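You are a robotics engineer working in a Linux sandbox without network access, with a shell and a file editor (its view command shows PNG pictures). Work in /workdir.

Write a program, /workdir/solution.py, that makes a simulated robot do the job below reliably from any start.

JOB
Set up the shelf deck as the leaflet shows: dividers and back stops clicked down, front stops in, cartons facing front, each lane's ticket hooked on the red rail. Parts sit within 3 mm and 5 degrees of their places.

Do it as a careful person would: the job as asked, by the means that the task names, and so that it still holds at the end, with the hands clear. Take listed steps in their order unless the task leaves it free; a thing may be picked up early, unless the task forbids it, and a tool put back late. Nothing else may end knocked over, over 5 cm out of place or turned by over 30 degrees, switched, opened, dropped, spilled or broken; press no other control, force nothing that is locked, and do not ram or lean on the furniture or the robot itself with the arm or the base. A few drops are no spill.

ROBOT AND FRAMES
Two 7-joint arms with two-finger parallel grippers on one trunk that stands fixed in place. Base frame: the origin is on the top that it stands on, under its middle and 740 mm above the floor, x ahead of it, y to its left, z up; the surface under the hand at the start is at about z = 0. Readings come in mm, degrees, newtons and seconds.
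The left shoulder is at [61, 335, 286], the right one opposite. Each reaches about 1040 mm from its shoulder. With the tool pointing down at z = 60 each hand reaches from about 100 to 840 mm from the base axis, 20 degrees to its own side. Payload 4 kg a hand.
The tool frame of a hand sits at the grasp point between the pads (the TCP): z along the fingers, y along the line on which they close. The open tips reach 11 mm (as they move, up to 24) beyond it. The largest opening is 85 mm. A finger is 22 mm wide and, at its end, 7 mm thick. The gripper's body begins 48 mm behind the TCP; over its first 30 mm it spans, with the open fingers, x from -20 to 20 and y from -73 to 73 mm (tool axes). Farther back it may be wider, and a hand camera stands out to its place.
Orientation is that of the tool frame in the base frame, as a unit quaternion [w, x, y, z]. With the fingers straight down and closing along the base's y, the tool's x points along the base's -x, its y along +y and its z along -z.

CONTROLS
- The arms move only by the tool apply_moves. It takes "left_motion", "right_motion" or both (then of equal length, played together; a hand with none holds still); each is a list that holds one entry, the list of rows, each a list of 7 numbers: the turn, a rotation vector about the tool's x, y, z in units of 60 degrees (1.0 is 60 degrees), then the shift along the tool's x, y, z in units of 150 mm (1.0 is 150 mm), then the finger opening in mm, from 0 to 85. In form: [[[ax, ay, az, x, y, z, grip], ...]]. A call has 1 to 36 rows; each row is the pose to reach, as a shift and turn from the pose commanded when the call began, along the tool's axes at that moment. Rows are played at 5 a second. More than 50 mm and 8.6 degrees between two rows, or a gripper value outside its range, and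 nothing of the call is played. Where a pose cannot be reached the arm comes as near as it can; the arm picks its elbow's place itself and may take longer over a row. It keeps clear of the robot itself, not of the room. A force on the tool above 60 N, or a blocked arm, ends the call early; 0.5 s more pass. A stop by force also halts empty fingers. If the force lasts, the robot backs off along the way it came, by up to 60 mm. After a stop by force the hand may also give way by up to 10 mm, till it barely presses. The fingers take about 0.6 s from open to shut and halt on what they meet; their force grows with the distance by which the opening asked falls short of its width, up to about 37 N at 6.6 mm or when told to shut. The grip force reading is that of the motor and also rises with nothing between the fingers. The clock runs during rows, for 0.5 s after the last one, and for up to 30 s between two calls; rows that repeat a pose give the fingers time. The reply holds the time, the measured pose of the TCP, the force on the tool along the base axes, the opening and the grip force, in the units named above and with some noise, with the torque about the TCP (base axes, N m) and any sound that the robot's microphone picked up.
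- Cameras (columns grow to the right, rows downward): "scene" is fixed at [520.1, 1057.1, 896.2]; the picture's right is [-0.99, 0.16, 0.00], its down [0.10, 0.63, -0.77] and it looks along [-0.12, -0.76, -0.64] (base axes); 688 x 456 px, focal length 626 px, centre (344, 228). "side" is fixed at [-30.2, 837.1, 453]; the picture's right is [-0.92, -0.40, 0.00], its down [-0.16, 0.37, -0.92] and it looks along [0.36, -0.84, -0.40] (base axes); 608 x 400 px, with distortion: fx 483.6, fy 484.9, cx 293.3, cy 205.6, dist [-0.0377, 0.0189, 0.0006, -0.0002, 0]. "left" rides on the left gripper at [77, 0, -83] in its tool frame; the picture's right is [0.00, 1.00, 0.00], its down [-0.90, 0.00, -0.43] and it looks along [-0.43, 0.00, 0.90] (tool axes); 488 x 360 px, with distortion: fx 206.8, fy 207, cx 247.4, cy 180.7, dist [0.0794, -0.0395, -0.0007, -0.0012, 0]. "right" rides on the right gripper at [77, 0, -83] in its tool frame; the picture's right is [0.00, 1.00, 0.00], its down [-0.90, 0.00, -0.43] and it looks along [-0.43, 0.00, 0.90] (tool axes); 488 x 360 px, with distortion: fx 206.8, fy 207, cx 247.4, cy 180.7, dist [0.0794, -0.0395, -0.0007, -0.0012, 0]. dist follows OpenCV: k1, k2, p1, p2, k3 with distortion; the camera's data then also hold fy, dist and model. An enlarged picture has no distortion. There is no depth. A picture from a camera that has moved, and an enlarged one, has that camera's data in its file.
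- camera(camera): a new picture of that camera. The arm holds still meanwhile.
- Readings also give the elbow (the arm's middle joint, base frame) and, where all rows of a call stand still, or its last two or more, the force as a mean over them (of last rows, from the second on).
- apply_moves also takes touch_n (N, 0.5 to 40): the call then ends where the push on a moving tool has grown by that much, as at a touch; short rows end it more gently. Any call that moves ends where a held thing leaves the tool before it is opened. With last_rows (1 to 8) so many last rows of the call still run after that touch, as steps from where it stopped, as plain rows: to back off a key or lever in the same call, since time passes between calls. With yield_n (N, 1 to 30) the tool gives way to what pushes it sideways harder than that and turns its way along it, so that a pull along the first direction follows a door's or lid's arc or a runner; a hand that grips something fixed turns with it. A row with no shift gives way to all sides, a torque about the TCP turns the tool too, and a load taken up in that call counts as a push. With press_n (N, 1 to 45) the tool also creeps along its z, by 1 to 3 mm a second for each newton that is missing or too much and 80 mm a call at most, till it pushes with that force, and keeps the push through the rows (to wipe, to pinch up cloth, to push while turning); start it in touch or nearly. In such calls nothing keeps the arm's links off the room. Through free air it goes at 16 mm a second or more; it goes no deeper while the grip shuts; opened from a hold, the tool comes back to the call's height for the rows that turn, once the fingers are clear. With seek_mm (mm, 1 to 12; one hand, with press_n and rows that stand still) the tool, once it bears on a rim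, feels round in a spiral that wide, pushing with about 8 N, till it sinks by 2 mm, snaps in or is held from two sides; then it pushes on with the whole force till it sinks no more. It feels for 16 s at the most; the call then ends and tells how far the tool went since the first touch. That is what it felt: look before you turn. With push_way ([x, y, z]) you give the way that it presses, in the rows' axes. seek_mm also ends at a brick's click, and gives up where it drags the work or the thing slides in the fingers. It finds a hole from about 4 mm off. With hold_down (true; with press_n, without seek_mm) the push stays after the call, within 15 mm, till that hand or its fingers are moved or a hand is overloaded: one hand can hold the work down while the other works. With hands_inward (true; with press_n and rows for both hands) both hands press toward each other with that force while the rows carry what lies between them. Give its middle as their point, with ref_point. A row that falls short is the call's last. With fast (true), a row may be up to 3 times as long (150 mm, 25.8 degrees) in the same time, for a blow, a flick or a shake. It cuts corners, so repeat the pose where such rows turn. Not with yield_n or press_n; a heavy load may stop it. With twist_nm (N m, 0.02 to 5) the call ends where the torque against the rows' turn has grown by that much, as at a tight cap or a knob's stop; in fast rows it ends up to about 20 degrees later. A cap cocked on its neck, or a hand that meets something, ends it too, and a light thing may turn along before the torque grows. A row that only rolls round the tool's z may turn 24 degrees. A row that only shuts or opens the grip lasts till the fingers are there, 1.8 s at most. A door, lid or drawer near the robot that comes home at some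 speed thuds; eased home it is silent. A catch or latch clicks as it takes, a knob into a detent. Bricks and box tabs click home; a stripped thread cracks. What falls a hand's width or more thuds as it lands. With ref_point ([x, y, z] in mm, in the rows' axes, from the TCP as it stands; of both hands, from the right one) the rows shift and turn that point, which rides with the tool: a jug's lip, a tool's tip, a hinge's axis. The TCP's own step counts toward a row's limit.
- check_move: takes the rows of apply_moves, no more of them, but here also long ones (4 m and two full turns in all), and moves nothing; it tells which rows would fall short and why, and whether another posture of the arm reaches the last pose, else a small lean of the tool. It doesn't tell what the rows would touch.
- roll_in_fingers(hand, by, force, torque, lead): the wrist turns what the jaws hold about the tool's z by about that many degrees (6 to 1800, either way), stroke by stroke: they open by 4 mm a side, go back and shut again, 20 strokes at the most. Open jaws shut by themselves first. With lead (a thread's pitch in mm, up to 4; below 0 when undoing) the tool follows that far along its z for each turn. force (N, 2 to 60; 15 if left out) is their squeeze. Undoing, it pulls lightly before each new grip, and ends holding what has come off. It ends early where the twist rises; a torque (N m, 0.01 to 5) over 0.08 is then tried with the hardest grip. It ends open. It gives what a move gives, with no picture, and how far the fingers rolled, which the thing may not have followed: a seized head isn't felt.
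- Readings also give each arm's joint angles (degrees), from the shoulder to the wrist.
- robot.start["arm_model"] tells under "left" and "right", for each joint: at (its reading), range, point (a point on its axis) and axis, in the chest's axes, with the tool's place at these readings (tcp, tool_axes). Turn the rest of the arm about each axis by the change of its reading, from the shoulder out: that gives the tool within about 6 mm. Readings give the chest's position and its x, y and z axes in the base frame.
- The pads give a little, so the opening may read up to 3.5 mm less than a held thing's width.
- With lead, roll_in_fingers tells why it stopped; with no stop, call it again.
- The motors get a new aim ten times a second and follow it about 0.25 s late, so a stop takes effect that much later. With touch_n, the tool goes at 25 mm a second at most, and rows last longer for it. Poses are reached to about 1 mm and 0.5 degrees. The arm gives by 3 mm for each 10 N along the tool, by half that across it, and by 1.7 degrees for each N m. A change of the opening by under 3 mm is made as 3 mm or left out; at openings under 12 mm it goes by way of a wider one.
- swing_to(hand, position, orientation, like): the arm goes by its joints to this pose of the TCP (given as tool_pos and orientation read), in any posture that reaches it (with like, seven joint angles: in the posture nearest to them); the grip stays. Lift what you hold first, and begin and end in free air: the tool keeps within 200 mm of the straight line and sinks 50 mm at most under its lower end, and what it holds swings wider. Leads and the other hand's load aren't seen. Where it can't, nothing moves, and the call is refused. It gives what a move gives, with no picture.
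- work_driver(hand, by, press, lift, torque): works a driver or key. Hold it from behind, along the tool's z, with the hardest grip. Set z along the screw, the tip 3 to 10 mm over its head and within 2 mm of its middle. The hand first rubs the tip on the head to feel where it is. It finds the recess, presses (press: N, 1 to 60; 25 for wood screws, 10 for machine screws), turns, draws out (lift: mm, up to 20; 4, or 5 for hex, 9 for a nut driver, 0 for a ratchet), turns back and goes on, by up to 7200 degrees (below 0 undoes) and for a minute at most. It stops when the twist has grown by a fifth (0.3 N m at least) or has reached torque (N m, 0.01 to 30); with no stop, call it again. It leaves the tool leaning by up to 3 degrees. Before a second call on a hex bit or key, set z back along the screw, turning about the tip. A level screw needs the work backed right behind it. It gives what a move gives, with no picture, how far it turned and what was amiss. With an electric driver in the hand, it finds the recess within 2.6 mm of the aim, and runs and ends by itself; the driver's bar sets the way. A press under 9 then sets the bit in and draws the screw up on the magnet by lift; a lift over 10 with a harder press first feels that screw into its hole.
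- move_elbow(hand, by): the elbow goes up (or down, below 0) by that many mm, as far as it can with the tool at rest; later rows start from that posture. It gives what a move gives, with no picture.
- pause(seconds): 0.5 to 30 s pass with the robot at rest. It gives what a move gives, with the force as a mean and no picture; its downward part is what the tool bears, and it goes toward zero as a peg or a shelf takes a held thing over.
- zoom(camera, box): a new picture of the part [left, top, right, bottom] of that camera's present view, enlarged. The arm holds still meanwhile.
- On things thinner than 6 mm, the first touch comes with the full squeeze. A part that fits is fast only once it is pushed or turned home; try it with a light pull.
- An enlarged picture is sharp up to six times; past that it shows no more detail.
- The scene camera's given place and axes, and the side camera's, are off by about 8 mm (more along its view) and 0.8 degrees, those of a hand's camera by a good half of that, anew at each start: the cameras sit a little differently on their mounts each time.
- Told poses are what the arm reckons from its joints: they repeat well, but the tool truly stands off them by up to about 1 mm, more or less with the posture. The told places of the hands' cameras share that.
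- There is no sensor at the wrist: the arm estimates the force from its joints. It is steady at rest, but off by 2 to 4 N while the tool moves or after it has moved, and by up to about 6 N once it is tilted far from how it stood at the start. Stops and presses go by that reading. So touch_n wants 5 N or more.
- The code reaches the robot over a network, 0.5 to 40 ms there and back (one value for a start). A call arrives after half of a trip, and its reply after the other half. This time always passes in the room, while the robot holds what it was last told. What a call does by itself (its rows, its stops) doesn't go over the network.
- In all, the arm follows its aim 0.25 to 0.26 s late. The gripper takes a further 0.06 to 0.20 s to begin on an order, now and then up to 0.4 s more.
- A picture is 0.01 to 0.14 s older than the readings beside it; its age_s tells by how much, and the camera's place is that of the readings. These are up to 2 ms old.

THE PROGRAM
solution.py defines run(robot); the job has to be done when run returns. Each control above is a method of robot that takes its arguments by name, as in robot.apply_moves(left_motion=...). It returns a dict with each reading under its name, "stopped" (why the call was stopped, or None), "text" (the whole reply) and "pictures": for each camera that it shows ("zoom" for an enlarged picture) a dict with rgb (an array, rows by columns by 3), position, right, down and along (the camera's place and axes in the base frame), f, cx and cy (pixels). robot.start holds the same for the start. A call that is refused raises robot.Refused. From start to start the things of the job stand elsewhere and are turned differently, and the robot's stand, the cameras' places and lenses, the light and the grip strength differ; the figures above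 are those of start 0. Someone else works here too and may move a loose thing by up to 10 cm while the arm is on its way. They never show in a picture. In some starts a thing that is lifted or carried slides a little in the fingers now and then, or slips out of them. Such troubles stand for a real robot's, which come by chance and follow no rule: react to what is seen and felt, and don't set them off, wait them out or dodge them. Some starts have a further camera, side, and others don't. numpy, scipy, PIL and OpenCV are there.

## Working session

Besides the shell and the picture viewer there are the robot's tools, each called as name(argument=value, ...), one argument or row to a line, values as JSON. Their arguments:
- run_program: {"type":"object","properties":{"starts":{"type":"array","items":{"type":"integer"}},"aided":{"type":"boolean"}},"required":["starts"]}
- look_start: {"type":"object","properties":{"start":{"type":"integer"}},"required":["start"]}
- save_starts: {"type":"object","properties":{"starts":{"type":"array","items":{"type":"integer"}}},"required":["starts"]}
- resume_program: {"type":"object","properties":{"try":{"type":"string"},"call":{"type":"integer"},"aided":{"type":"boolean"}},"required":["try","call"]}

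Start 0 reads:
clock: 0.0
left_tool_pos: [435.3, 147.7, 319.5]
left_orientation: [0.0, 0.0, 1.0, 0.0]
left_ft_force: [0.0, 0.0, 0.0]
left_torque: [0.0, 0.0, 0.0]
left_finger_gap: 85.1
left_gripper_force: 0.0
left_joint angles: [8.3, 16.8, -23.7, 85.9, 6.8, 78.8, 147.6]
left_elbow: [177.9, 319.1, 688.9]
right_tool_pos: [479.3, -256.1, 300.7]
right_orientation: [0.0, 0.0, 1.0, 0.0]
right_ft_force: [0.0, 0.0, 0.0]
right_torque: [0.0, 0.0, 0.0]
right_finger_gap: 85.1
right_gripper_force: 0.1
right_joint angles: [-33.1, 33.0, -72.1, 86.2, 31.4, 83.6, 140.3]
right_elbow: [241.7, -460.0, 642.0]
chest position: [-0.0, 0.2, 285.9]
chest axes: [[1.0, 0.0004, 0.0], [-0.0004, 1.0, 0.0], [0.0, 0.0, 1.0]]
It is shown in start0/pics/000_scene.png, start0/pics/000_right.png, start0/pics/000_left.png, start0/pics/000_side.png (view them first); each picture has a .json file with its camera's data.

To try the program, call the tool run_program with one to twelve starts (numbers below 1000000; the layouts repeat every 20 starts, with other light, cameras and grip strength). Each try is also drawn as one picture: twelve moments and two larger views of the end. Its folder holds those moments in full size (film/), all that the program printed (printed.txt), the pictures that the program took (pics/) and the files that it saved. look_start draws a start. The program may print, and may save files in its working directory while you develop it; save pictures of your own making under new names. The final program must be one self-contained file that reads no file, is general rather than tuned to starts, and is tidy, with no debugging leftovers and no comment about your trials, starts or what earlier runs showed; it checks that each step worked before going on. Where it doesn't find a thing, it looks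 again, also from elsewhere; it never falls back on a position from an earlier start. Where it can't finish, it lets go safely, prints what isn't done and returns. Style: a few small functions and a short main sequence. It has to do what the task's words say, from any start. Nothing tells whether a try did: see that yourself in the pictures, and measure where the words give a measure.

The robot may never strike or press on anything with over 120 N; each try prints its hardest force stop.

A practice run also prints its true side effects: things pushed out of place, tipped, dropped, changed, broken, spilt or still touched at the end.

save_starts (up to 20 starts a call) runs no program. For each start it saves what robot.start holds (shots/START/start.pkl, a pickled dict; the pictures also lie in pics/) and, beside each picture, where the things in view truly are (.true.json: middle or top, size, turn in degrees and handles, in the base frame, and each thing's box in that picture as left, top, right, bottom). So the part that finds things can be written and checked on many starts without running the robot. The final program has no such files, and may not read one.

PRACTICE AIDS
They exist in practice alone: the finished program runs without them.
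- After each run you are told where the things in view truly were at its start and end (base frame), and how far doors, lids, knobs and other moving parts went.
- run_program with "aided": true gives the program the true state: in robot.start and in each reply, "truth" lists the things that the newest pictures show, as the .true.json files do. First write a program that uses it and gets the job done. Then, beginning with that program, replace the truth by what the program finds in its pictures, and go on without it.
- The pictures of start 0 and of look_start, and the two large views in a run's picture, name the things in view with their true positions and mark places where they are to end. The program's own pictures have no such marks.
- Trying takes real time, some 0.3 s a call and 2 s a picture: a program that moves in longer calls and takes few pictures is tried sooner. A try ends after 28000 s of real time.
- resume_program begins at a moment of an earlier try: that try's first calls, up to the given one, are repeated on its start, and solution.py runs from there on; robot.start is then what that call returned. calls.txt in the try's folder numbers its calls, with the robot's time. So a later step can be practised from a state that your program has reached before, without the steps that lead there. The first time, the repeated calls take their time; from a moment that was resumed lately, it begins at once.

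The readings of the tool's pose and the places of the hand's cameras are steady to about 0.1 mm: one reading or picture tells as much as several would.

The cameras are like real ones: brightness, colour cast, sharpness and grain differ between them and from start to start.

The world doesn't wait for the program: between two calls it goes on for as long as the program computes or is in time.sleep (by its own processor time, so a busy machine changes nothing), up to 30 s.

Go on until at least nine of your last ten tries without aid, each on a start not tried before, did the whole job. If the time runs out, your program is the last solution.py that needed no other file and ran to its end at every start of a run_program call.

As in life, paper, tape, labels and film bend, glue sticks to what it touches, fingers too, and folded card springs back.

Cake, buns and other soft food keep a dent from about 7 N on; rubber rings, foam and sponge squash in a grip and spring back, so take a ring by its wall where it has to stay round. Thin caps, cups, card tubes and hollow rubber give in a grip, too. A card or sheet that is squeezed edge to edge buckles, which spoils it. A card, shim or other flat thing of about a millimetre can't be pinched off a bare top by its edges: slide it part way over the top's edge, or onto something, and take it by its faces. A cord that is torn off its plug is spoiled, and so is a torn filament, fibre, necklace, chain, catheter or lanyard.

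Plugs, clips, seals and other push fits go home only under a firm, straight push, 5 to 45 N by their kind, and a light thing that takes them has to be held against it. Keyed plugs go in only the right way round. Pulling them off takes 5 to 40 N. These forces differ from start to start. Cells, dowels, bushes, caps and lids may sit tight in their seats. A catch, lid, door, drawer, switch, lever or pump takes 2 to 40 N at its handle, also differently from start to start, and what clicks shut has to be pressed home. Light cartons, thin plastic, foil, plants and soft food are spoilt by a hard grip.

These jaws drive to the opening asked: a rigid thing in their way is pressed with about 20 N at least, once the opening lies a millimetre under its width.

```bash
cd /workdir; ls -laR . | head -60; cat start0/pics/*.json
```

```text
.:
total 16
drwxr-xr-x  4 agent agent 4096 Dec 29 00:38 .
drwxr-xr-x 22 root  root  4096 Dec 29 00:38 ..
drwxr-xr-x  2 agent agent 4096 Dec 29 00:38 pics
drwxr-xr-x  3 agent agent 4096 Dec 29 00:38 start0

./pics:
total 8
drwxr-xr-x 2 agent agent 4096 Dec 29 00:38 .
drwxr-xr-x 4 agent agent 4096 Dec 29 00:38 ..

./start0:
total 12
drwxr-xr-x 3 agent agent 4096 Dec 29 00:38 .
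drwxr-xr-x 4 agent agent 4096 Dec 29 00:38 ..
drwxr-xr-x 2 agent agent 4096 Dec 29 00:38 pics

./start0/pics:
total 1356
drwxr-xr-x 2 agent agent   4096 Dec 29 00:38 .
drwxr-xr-x 3 agent agent   4096 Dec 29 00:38 ..
-rw-r--r-- 1 agent agent    273 Jan  1  1970 000_left.json
-rw-r--r-- 1 agent agent 252907 Jan  1  1970 000_left.png
-rw-r--r-- 1 agent agent    273 Jan  1  1970 000_right.json
-rw-r--r-- 1 agent agent 270657 Jan  1  1970 000_right.png
-rw-r--r-- 1 agent agent    195 Jan  1  1970 000_scene.json
-rw-r--r-- 1 agent agent 519799 Jan  1  1970 000_scene.png
-rw-r--r-- 1 agent agent    275 Jan  1  1970 000_side.json
-rw-r--r-- 1 agent agent 312434 Jan  1  1970 000_side.png
{"position": [358.9, 147.3, 403.1], "right": [-0.0012, 1.0, -0.0002], "down": [0.9022, 0.0012, 0.4311], "along": [0.4311, 0.0003, -0.9023], "f": 206.8, "cx": 247.4, "cy": 180.7, "fy": 207.0, "dist": [0.0794, -0.0395, -0.0007, -0.0012, 0], "model": "radial", "age_s": 0.084}{"position": [402.7, -256.3, 384.7], "right": [-0.0014, 1.0, 0.0002], "down": [0.9021, 0.0012, 0.4315], "along": [0.4315, 0.0008, -0.9021], "f": 206.8, "cx": 247.4, "cy": 180.7, "fy": 207.0, "dist": [0.0794, -0.0395, -0.0007, -0.0012, 0], "model": "radial", "age_s": 0.083}{"position": [520.1, 1057.1, 896.2], "right": [-0.9872, 0.1595, 0.0], "down": [0.1013, 0.6272, -0.7722], "along": [-0.1231, -0.7623, -0.6354], "f": 626.4, "cx": 344.0, "cy": 228.0, "age_s": 0.08}{"position": [-30.2, 837.1, 453.0], "right": [-0.9185, -0.3954, 0.0], "down": [-0.1574, 0.3657, -0.9173], "along": [0.3627, -0.8426, -0.3981], "f": 483.6, "cx": 293.3, "cy": 205.6, "fy": 484.9, "dist": [-0.0377, 0.0189, 0.0006, -0.0002, 0], "model": "radial", "age_s": 0.096}
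```

View /workdir/start0/pics/000_scene.png

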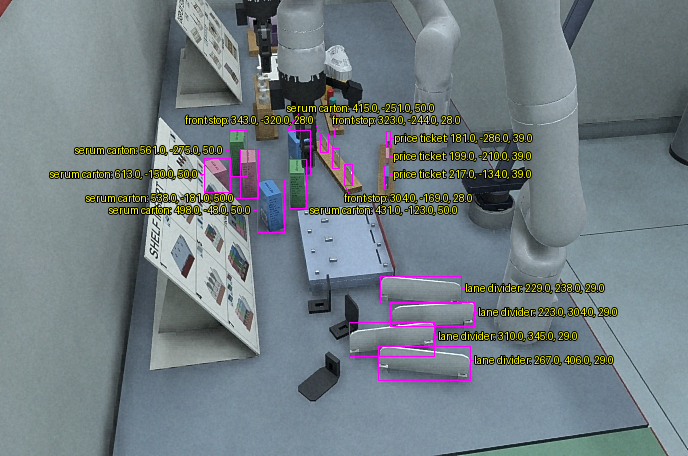

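View /workdir/start0/pics/000_right.png

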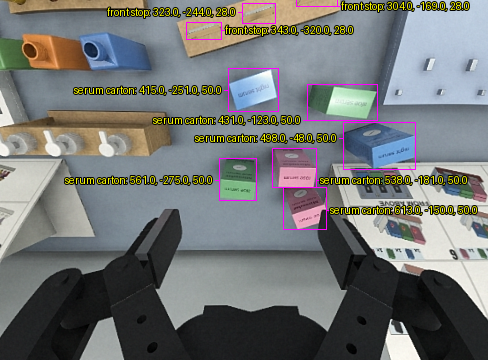

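View /workdir/start0/pics/000_left.png

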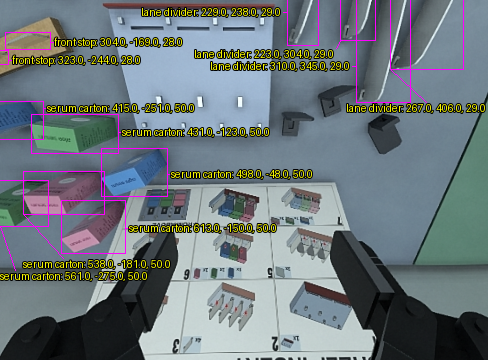

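View /workdir/start0/pics/000_side.png

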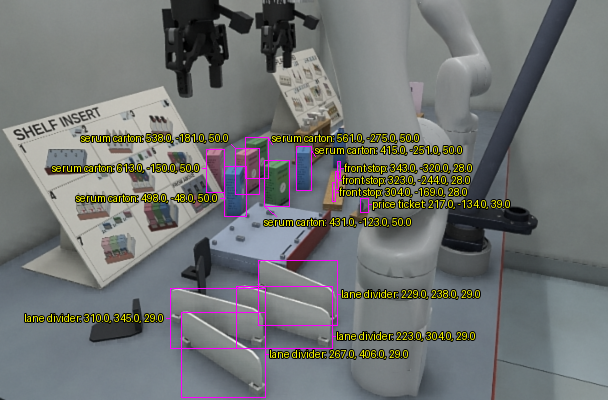

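save_starts(
  starts=[0,1,2,3,4,5,6,7,8,9,10,11,12,13,14,15,16,17,18,19],
)

```text
shots/0: start.pkl, pics/000_scene.true.json, pics/000_right.true.json, pics/000_left.true.json, pics/000_side.true.json
shots/1: start.pkl, pics/000_scene.true.json, pics/000_right.true.json, pics/000_left.true.json, pics/000_side.true.json
shots/2: start.pkl, pics/000_scene.true.json, pics/000_right.true.json, pics/000_left.true.json, pics/000_side.true.json
shots/3: start.pkl, pics/000_scene.true.json, pics/000_right.true.json, pics/000_left.true.json, pics/000_side.true.json
shots/4: start.pkl, pics/000_scene.true.json, pics/000_right.true.json, pics/000_left.true.json, pics/000_side.true.json
shots/5: start.pkl, pics/000_scene.true.json, pics/000_right.true.json, pics/000_left.true.json, pics/000_side.true.json
shots/6: start.pkl, pics/000_scene.true.json, pics/000_right.true.json, pics/000_left.true.json, pics/000_side.true.json
shots/7: start.pkl, pics/000_scene.true.json, pics/000_right.true.json, pics/000_left.true.json, pics/000_side.true.json
shots/8: start.pkl, pics/000_scene.true.json, pics/000_right.true.json, pics/000_left.true.json, pics/000_side.true.json
shots/9: start.pkl, pics/000_scene.true.json, pics/000_right.true.json, pics/000_left.true.json, pics/000_side.true.json
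shots/10: start.pkl, pics/000_scene.true.json, pics/000_right.true.json, pics/000_left.true.json, pics/000_side.true.json
shots/11: start.pkl, pics/000_scene.true.json, pics/000_right.true.json, pics/000_left.true.json, pics/000_side.true.json
shots/12: start.pkl, pics/000_scene.true.json, pics/000_right.true.json, pics/000_left.true.json, pics/000_side.true.json
shots/13: start.pkl, pics/000_scene.true.json, pics/000_right.true.json, pics/000_left.true.json, pics/000_side.true.json
shots/14: start.pkl, pics/000_scene.true.json, pics/000_right.true.json, pics/000_left.true.json, pics/000_side.true.json
shots/15: start.pkl, pics/000_scene.true.json, pics/000_right.true.json, pics/000_left.true.json, pics/000_side.true.json
shots/16: start.pkl, pics/000_scene.true.json, pics/000_right.true.json, pics/000_left.true.json, pics/000_side.true.json
shots/17: start.pkl, pics/000_scene.true.json, pics/000_right.true.json, pics/000_left.true.json, pics/000_side.true.json
shots/18: start.pkl, pics/000_scene.true.json, pics/000_right.true.json, pics/000_left.true.json, pics/000_side.true.json
shots/19: start.pkl, pics/000_scene.true.json, pics/000_right.true.json, pics/000_left.true.json, pics/000_side.true.json
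```

```bash
cd /workdir; ls -R shots | head -40; nproc; free -g; python3 -c "import cv2, scipy, numpy, PIL; print(cv2.__version__, scipy.__version__, numpy.__version__, PIL.__version__)"; python3 --version; pip list 2>/dev/null
```

```text
shots:
0
1
10
11
12
13
14
15
16
17
18
19
2
3
4
5
6
7
8
9

shots/0:
pics
start.pkl

shots/0/pics:
000_left.json
000_left.png
000_left.true.json
000_right.json
000_right.png
000_right.true.json
000_scene.json
000_scene.png
000_scene.true.json
000_side.json
000_side.png
000_side.true.json

2
               total        used        free      shared  buff/cache   available
Mem:               3           0           3           0           0           3
Swap:              0           0           0
4.12.0 1.16.1 2.3.5 12.3.0
Python 3.13.15
```

```bash
cd /workdir; cat shots/0/pics/000_scene.true.json; echo; echo; cat shots/0/pics/000_left.true.json; echo; python3 -c "
import pickle
s=pickle.load(open('shots/0/start.pkl','rb'))
for k,v in s.items():
    if k=='pictures':
        for c,p in v.items(): print(c,{a:(b.shape if a=='rgb' else b) for a,b in p.items()})
    else: print(k,':',v)
"
```

```text
{"time_s": 0.0, "things": [{"name": "front stop", "centre": [304.0, -169.0, 28.0], "size": [44.0, 3.0, 46.0], "yaw": -76.0, "tilt": 0, "foot_top_z": [5.0, 51.0], "box": [344, 164, 352, 185]}, {"name": "serum carton", "centre": [538.0, -181.0, 50.0], "size": [56.0, 34.0, 100.0], "yaw": -91.0, "tilt": 0, "foot_top_z": [0.0, 100.0], "box": [240, 149, 258, 198]}, {"name": "serum carton", "centre": [613.0, -150.0, 50.0], "size": [56.0, 34.0, 100.0], "yaw": -68.0, "tilt": 0, "foot_top_z": [0.0, 100.0], "box": [204, 158, 230, 192]}, {"name": "price ticket", "centre": [199.0, -210.0, 39.0], "size": [48.0, 9.0, 38.0], "yaw": -103.0, "tilt": 0, "foot_top_z":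 [20.0, 58.0], "box": [385, 147, 389, 165]}, {"name": "front stop", "centre": [323.0, -244.0, 28.0], "size": [44.0, 3.0, 46.0], "yaw": -76.0, "tilt": 0, "foot_top_z": [5.0, 51.0], "box": [332, 148, 339, 168]}, {"name": "serum carton", "centre": [431.0, -123.0, 50.0], "size": [56.0, 34.0, 100.0], "yaw": -97.0, "tilt": 0, "foot_top_z": [0.0, 100.0], "box": [289, 159, 306, 208]}, {"name": "serum carton", "centre": [561.0, -275.0, 50.0], "size": [56.0, 34.0, 100.0], "yaw": -96.0, "tilt": 0, "foot_top_z": [0.0, 100.0], "box": [229, 130, 247, 176]}, {"name": "price ticket", "centre": [181.0, -286.0, 39.0], "size": [48.0, 9.0, 38.0], "yaw": -103.0, "tilt": 0, "foot_top_z": [20.0, 58.0], "box": [386, 131, 390, 147]}, {"name": "front stop", "centre": [343.0, -320.0, 28.0], "size": [44.0, 3.0, 46.0], "yaw": -76.0, "tilt": 0, "foot_top_z": [5.0, 51.0], "box": [320, 133, 328, 152]}, {"name": "serum carton", "centre": [415.0, -251.0, 50.0], "size": [56.0, 34.0, 100.0], "yaw": -73.0, "tilt": 0, "foot_top_z": [0.0, 100.0], "box": [287, 130, 310, 175]}, {"name": "serum carton", "centre": [498.0, -48.0, 50.0], "size": [56.0, 34.0, 100.0], "yaw": -72.0, "tilt": 0, "foot_top_z": [0.0, 100.0], "box": [257, 179, 284, 232]}, {"name": "price ticket", "centre": [217.0, -134.0, 39.0], "size": [48.0, 9.0, 38.0], "yaw": -103.0, "tilt": 0, "foot_top_z": [20.0, 58.0], "box": [384, 165, 389, 189]}, {"name": "lane divider", "centre": [229.0, 238.0, 29.0], "size": [14.0, 154.0, 58.0], "yaw": -106.0, "tilt": 0, "foot_top_z": [0.0, 58.0], "box": [380, 276, 461, 303]}, {"name": "lane divider", "centre": [223.0, 304.0, 29.0], "size": [14.0, 154.0, 58.0], "yaw": -94.0, "tilt": 0, "foot_top_z": [0.0, 58.0], "box": [390, 302, 474, 326]}, {"name": "lane divider", "centre": [310.0, 345.0, 29.0], "size": [14.0,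 154.0, 58.0], "yaw": -90.0, "tilt": 0, "foot_top_z": [0.0, 58.0], "box": [349, 322, 434, 356]}, {"name": "lane divider", "centre": [267.0, 406.0, 29.0], "size": [14.0, 154.0, 58.0], "yaw": -107.0, "tilt": 0, "foot_top_z": [0.0, 58.0], "box": [378, 346, 470, 380]}]}

{"time_s": 0.0, "things": [{"name": "front stop", "centre": [304.0, -169.0, 28.0], "size": [44.0, 3.0, 46.0], "yaw": -76.0, "tilt": 0, "foot_top_z": [5.0, 51.0], "box": [5, 32, 50, 49]}, {"name": "serum carton", "centre": [538.0, -181.0, 50.0], "size": [56.0, 34.0, 100.0], "yaw": -91.0, "tilt": 0, "foot_top_z": [0.0, 100.0], "box": [23, 171, 104, 214]}, {"name": "serum carton", "centre": [613.0, -150.0, 50.0], "size": [56.0, 34.0, 100.0], "yaw": -68.0, "tilt": 0, "foot_top_z": [0.0, 100.0], "box": [61, 200, 125, 253]}, {"name": "price ticket", "centre": [199.0, -210.0, 39.0], "size": [48.0, 9.0, 38.0], "yaw": -103.0, "tilt": 0, "foot_top_z": [20.0, 58.0]}, {"name": "front stop", "centre": [323.0, -244.0, 28.0], "size": [44.0, 3.0, 46.0], "yaw": -76.0, "tilt": 0, "foot_top_z": [5.0, 51.0], "box": [-14, 50, 8, 64]}, {"name": "serum carton", "centre": [431.0, -123.0, 50.0], "size": [56.0, 34.0, 100.0], "yaw": -97.0, "tilt": 0, "foot_top_z": [0.0, 100.0], "box": [31, 114, 118, 153]}, {"name": "serum carton", "centre": [561.0, -275.0, 50.0], "size": [56.0, 34.0, 100.0], "yaw": -96.0, "tilt": 0, "foot_top_z": [0.0, 100.0], "box": [-18, 180, 48, 226]}, {"name": "price ticket", "centre": [181.0, -286.0, 39.0], "size": [48.0, 9.0, 38.0], "yaw": -103.0, "tilt": 0, "foot_top_z": [20.0, 58.0]}, {"name": "front stop", "centre": [343.0, -320.0, 28.0], "size": [44.0, 3.0, 46.0], "yaw": -76.0, "tilt": 0, "foot_top_z": [5.0, 51.0]}, {"name": "serum carton", "centre": [415.0, -251.0, 50.0], "size": [56.0, 34.0, 100.0], "yaw":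 -73.0, "tilt": 0, "foot_top_z": [0.0, 100.0], "box": [-18, 101, 43, 139]}, {"name": "serum carton", "centre": [498.0, -48.0, 50.0], "size": [56.0, 34.0, 100.0], "yaw": -72.0, "tilt": 0, "foot_top_z": [0.0, 100.0], "box": [101, 148, 167, 196]}, {"name": "price ticket", "centre": [217.0, -134.0, 39.0], "size": [48.0, 9.0, 38.0], "yaw": -103.0, "tilt": 0, "foot_top_z": [20.0, 58.0]}, {"name": "lane divider", "centre": [229.0, 238.0, 29.0], "size": [14.0, 154.0, 58.0], "yaw": -106.0, "tilt": 0, "foot_top_z": [0.0, 58.0], "box": [287, -16, 318, 45]}, {"name": "lane divider", "centre": [223.0, 304.0, 29.0], "size": [14.0, 154.0, 58.0], "yaw": -94.0, "tilt": 0, "foot_top_z": [0.0, 58.0], "box": [340, -16, 375, 40]}, {"name": "lane divider", "centre": [310.0, 345.0, 29.0], "size": [14.0, 154.0, 58.0], "yaw": -90.0, "tilt": 0, "foot_top_z": [0.0, 58.0], "box": [356, -16, 410, 102]}, {"name": "lane divider", "centre": [267.0, 406.0, 29.0], "size": [14.0, 154.0, 58.0], "yaw": -107.0, "tilt": 0, "foot_top_z": [0.0, 58.0], "box": [390, -16, 463, 69]}]}
stopped : None
text : clock: 0.0
left_tool_pos: [435.3, 147.7, 319.5]
left_orientation: [0.0, 0.0, 1.0, 0.0]
left_ft_force: [0.0, 0.0, 0.0]
left_torque: [0.0, 0.0, 0.0]
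left_finger_gap: 85.1
left_gripper_force: 0.0
left_joint angles: [8.3, 16.8, -23.7, 85.9, 6.8, 78.8, 147.6]
left_elbow: [177.9, 319.1, 688.9]
right_tool_pos: [479.3, -256.1, 300.7]
right_orientation: [0.0, 0.0, 1.0, 0.0]
right_ft_force: [0.0, 0.0, 0.0]
right_torque: [0.0, 0.0, 0.0]
right_finger_gap: 85.1
right_gripper_force: 0.1
right_joint angles: [-33.1, 33.0, -72.1, 86.2, 31.4, 83.6, 140.3]
right_elbow: [241.7, -460.0, 642.0]
chest position: [-0.0, 0.2, 285.9]
chest axes: [[1.0, 0.0004, 0.0], [-0.0004, 1.0, 0.0], [0.0, 0.0, 1.0]]
clock : 0.0
left_tool_pos : [435.3, 147.7, 319.5]
left_orientation : [0.0, 0.0, 1.0, 0.0]
left_ft_force : [0.0, 0.0, 0.0]
left_torque : [0.0, 0.0, 0.0]
left_finger_gap : 85.1
left_gripper_force : 0.0
left_joint angles : [8.3, 16.8, -23.7, 85.9, 6.8, 78.8, 147.6]
left_elbow : [177.9, 319.1, 688.9]
right_tool_pos : [479.3, -256.1, 300.7]
right_orientation : [0.0, 0.0, 1.0, 0.0]
right_ft_force : [0.0, 0.0, 0.0]
right_torque : [0.0, 0.0, 0.0]
right_finger_gap : 85.1
right_gripper_force : 0.1
right_joint angles : [-33.1, 33.0, -72.1, 86.2, 31.4, 83.6, 140.3]
right_elbow : [241.7, -460.0, 642.0]
chest position : [-0.0, 0.2, 285.9]
chest axes : [[1.0, 0.0004, 0.0], [-0.0004, 1.0, 0.0], [0.0, 0.0, 1.0]]
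scene {'position': array([ 520.1, 1057.1,  896.2]), 'right': array([-0.9872,  0.1595,  0.    ]), 'down': array([ 0.1013,  0.6272, -0.7722]), 'along': array([-0.1231, -0.7623, -0.6354]), 'f': 626.4, 'cx': 344.0, 'cy': 228.0, 'age_s': 0.08, 'rgb': (456, 688, 3)}
right {'position': array([ 402.7, -256.3,  384.7]), 'right': array([-1.4e-03,  1.0e+00,  2.0e-04]), 'down': array([0.9021, 0.0012, 0.4315]), 'along': array([ 4.315e-01,  8.000e-04, -9.021e-01]), 'f': 206.8, 'cx': 247.4, 'cy': 180.7, 'fy': 207.0, 'dist': array([ 0.0794, -0.0395, -0.0007, -0.0012,  0.    ]), 'model': 'radial', 'age_s': 0.083, 'rgb': (360, 488, 3)}
left {'position': array([358.9, 147.3, 403.1]), 'right': array([-1.2e-03,  1.0e+00, -2.0e-04]), 'down': array([0.9022, 0.0012, 0.4311]), 'along': array([ 4.311e-01,  3.000e-04, -9.023e-01]), 'f': 206.8, 'cx': 247.4, 'cy': 180.7, 'fy': 207.0, 'dist': array([ 0.0794, -0.0395, -0.0007, -0.0012,  0.    ]), 'model': 'radial', 'age_s': 0.084, 'rgb': (360, 488, 3)}
side {'position': array([-30.2, 837.1, 453. ]), 'right': array([-0.9185, -0.3954,  0.    ]), 'down': array([-0.1574,  0.3657, -0.9173]), 'along': array([ 0.3627, -0.8426, -0.3981]), 'f': 483.6, 'cx': 293.3, 'cy': 205.6, 'fy': 484.9, 'dist': array([-0.0377,  0.0189,  0.0006, -0.0002,  0.    ]), 'model': 'radial', 'age_s': 0.096, 'rgb': (400, 608, 3)}
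arm_model : {'left': {'at': [8.32, 16.78, -23.69, 85.86, 6.78, 78.78, 147.57], 'range': [[-175.0, 175.0], [-126.0, 126.0], [-175.0, 175.0], [2.0, 145.0], [-175.0, 175.0], [-117.0, 117.0], [-175.0, 175.0]], 'point': [[60.0, 330.0, -128.3], [60.8, 335.3, 0.0], [121.8, 332.8, 201.5], [178.6, 318.6, 403.6], [347.9, 203.6, 363.8], [435.5, 147.7, 343.2], [435.4, 147.5, 175.8]], 'axis': [[0.0, 0.0, -1.0], [0.1447, 0.9895, 0.0], [0.2856, -0.0418, 0.9574], [0.5131, 0.8504, -0.116], [0.8279, -0.5261, -0.1945], [0.5363, 0.8441, -0.0002], [-0.0001, -0.0002, -1.0]], 'slides': [False, False, False, False, False, False, False], 'tcp': [435.4, 147.5, 33.7], 'tool_axes': [[-1.0, 0.0, 0.0001], [0.0, 1.0, -0.0002], [-0.0001, -0.0002, -1.0]]}, 'right': {'at': [-33.11, 32.97, -72.08, 86.2, 31.4, 83.59, 140.3], 'range': [[-175.0, 175.0], [-126.0, 126.0], [-175.0, 175.0], [2.0, 145.0], [-175.0, 175.0], [-117.0, 117.0], [-175.0, 175.0]], 'point': [[60.0, -330.0, -128.3], [57.1, -334.5, 0.0], [149.5, -402.4, 176.5], [242.2, -460.5, 356.4], [398.3, -323.7, 336.4], [479.2, -256.3, 324.6], [479.1, -256.2, 157.2]], 'axis': [[0.0, 0.0, 1.0], [0.5462, 0.8377, 0.0], [-0.4558, 0.2972, -0.839], [-0.5006, 0.6938, 0.5177], [-0.7646, -0.6348, 0.1114], [-0.6388, 0.7694, 0.0], [-0.0003, -0.0002, 1.0]], 'slides': [False, False, False, False, False, False, False], 'tcp': [479.2, -256.2, 15.1], 'tool_axes': [[-1.0, -0.0001, -0.0003], [-0.0001, 1.0, 0.0002], [0.0003, 0.0002, -1.0]]}}
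```

```bash
cd /workdir; mkdir -p view; python3 -c "
from PIL import Image
for g in range(3):
  W=Image.new('RGB',(688*3,456*3))
  for i in range(9):
    s=g*9+i
    if s>19: break
    W.paste(Image.open(f'shots/{s}/pics/000_scene.png'),((i%3)*688,(i//3)*456))
  W.save(f'view/scenes{g}.png')
"; python3 -c "import importlib.metadata as m; print([d.name for d in m.distributions()])"
```

```text
['opencv-python-headless', 'PyOpenGL', 'scipy', 'pillow', 'fsspec', 'numpy', 'absl-py', 'glfw', 'mujoco', 'etils', 'typing_extensions', 'importlib_resources', 'zipp']
```

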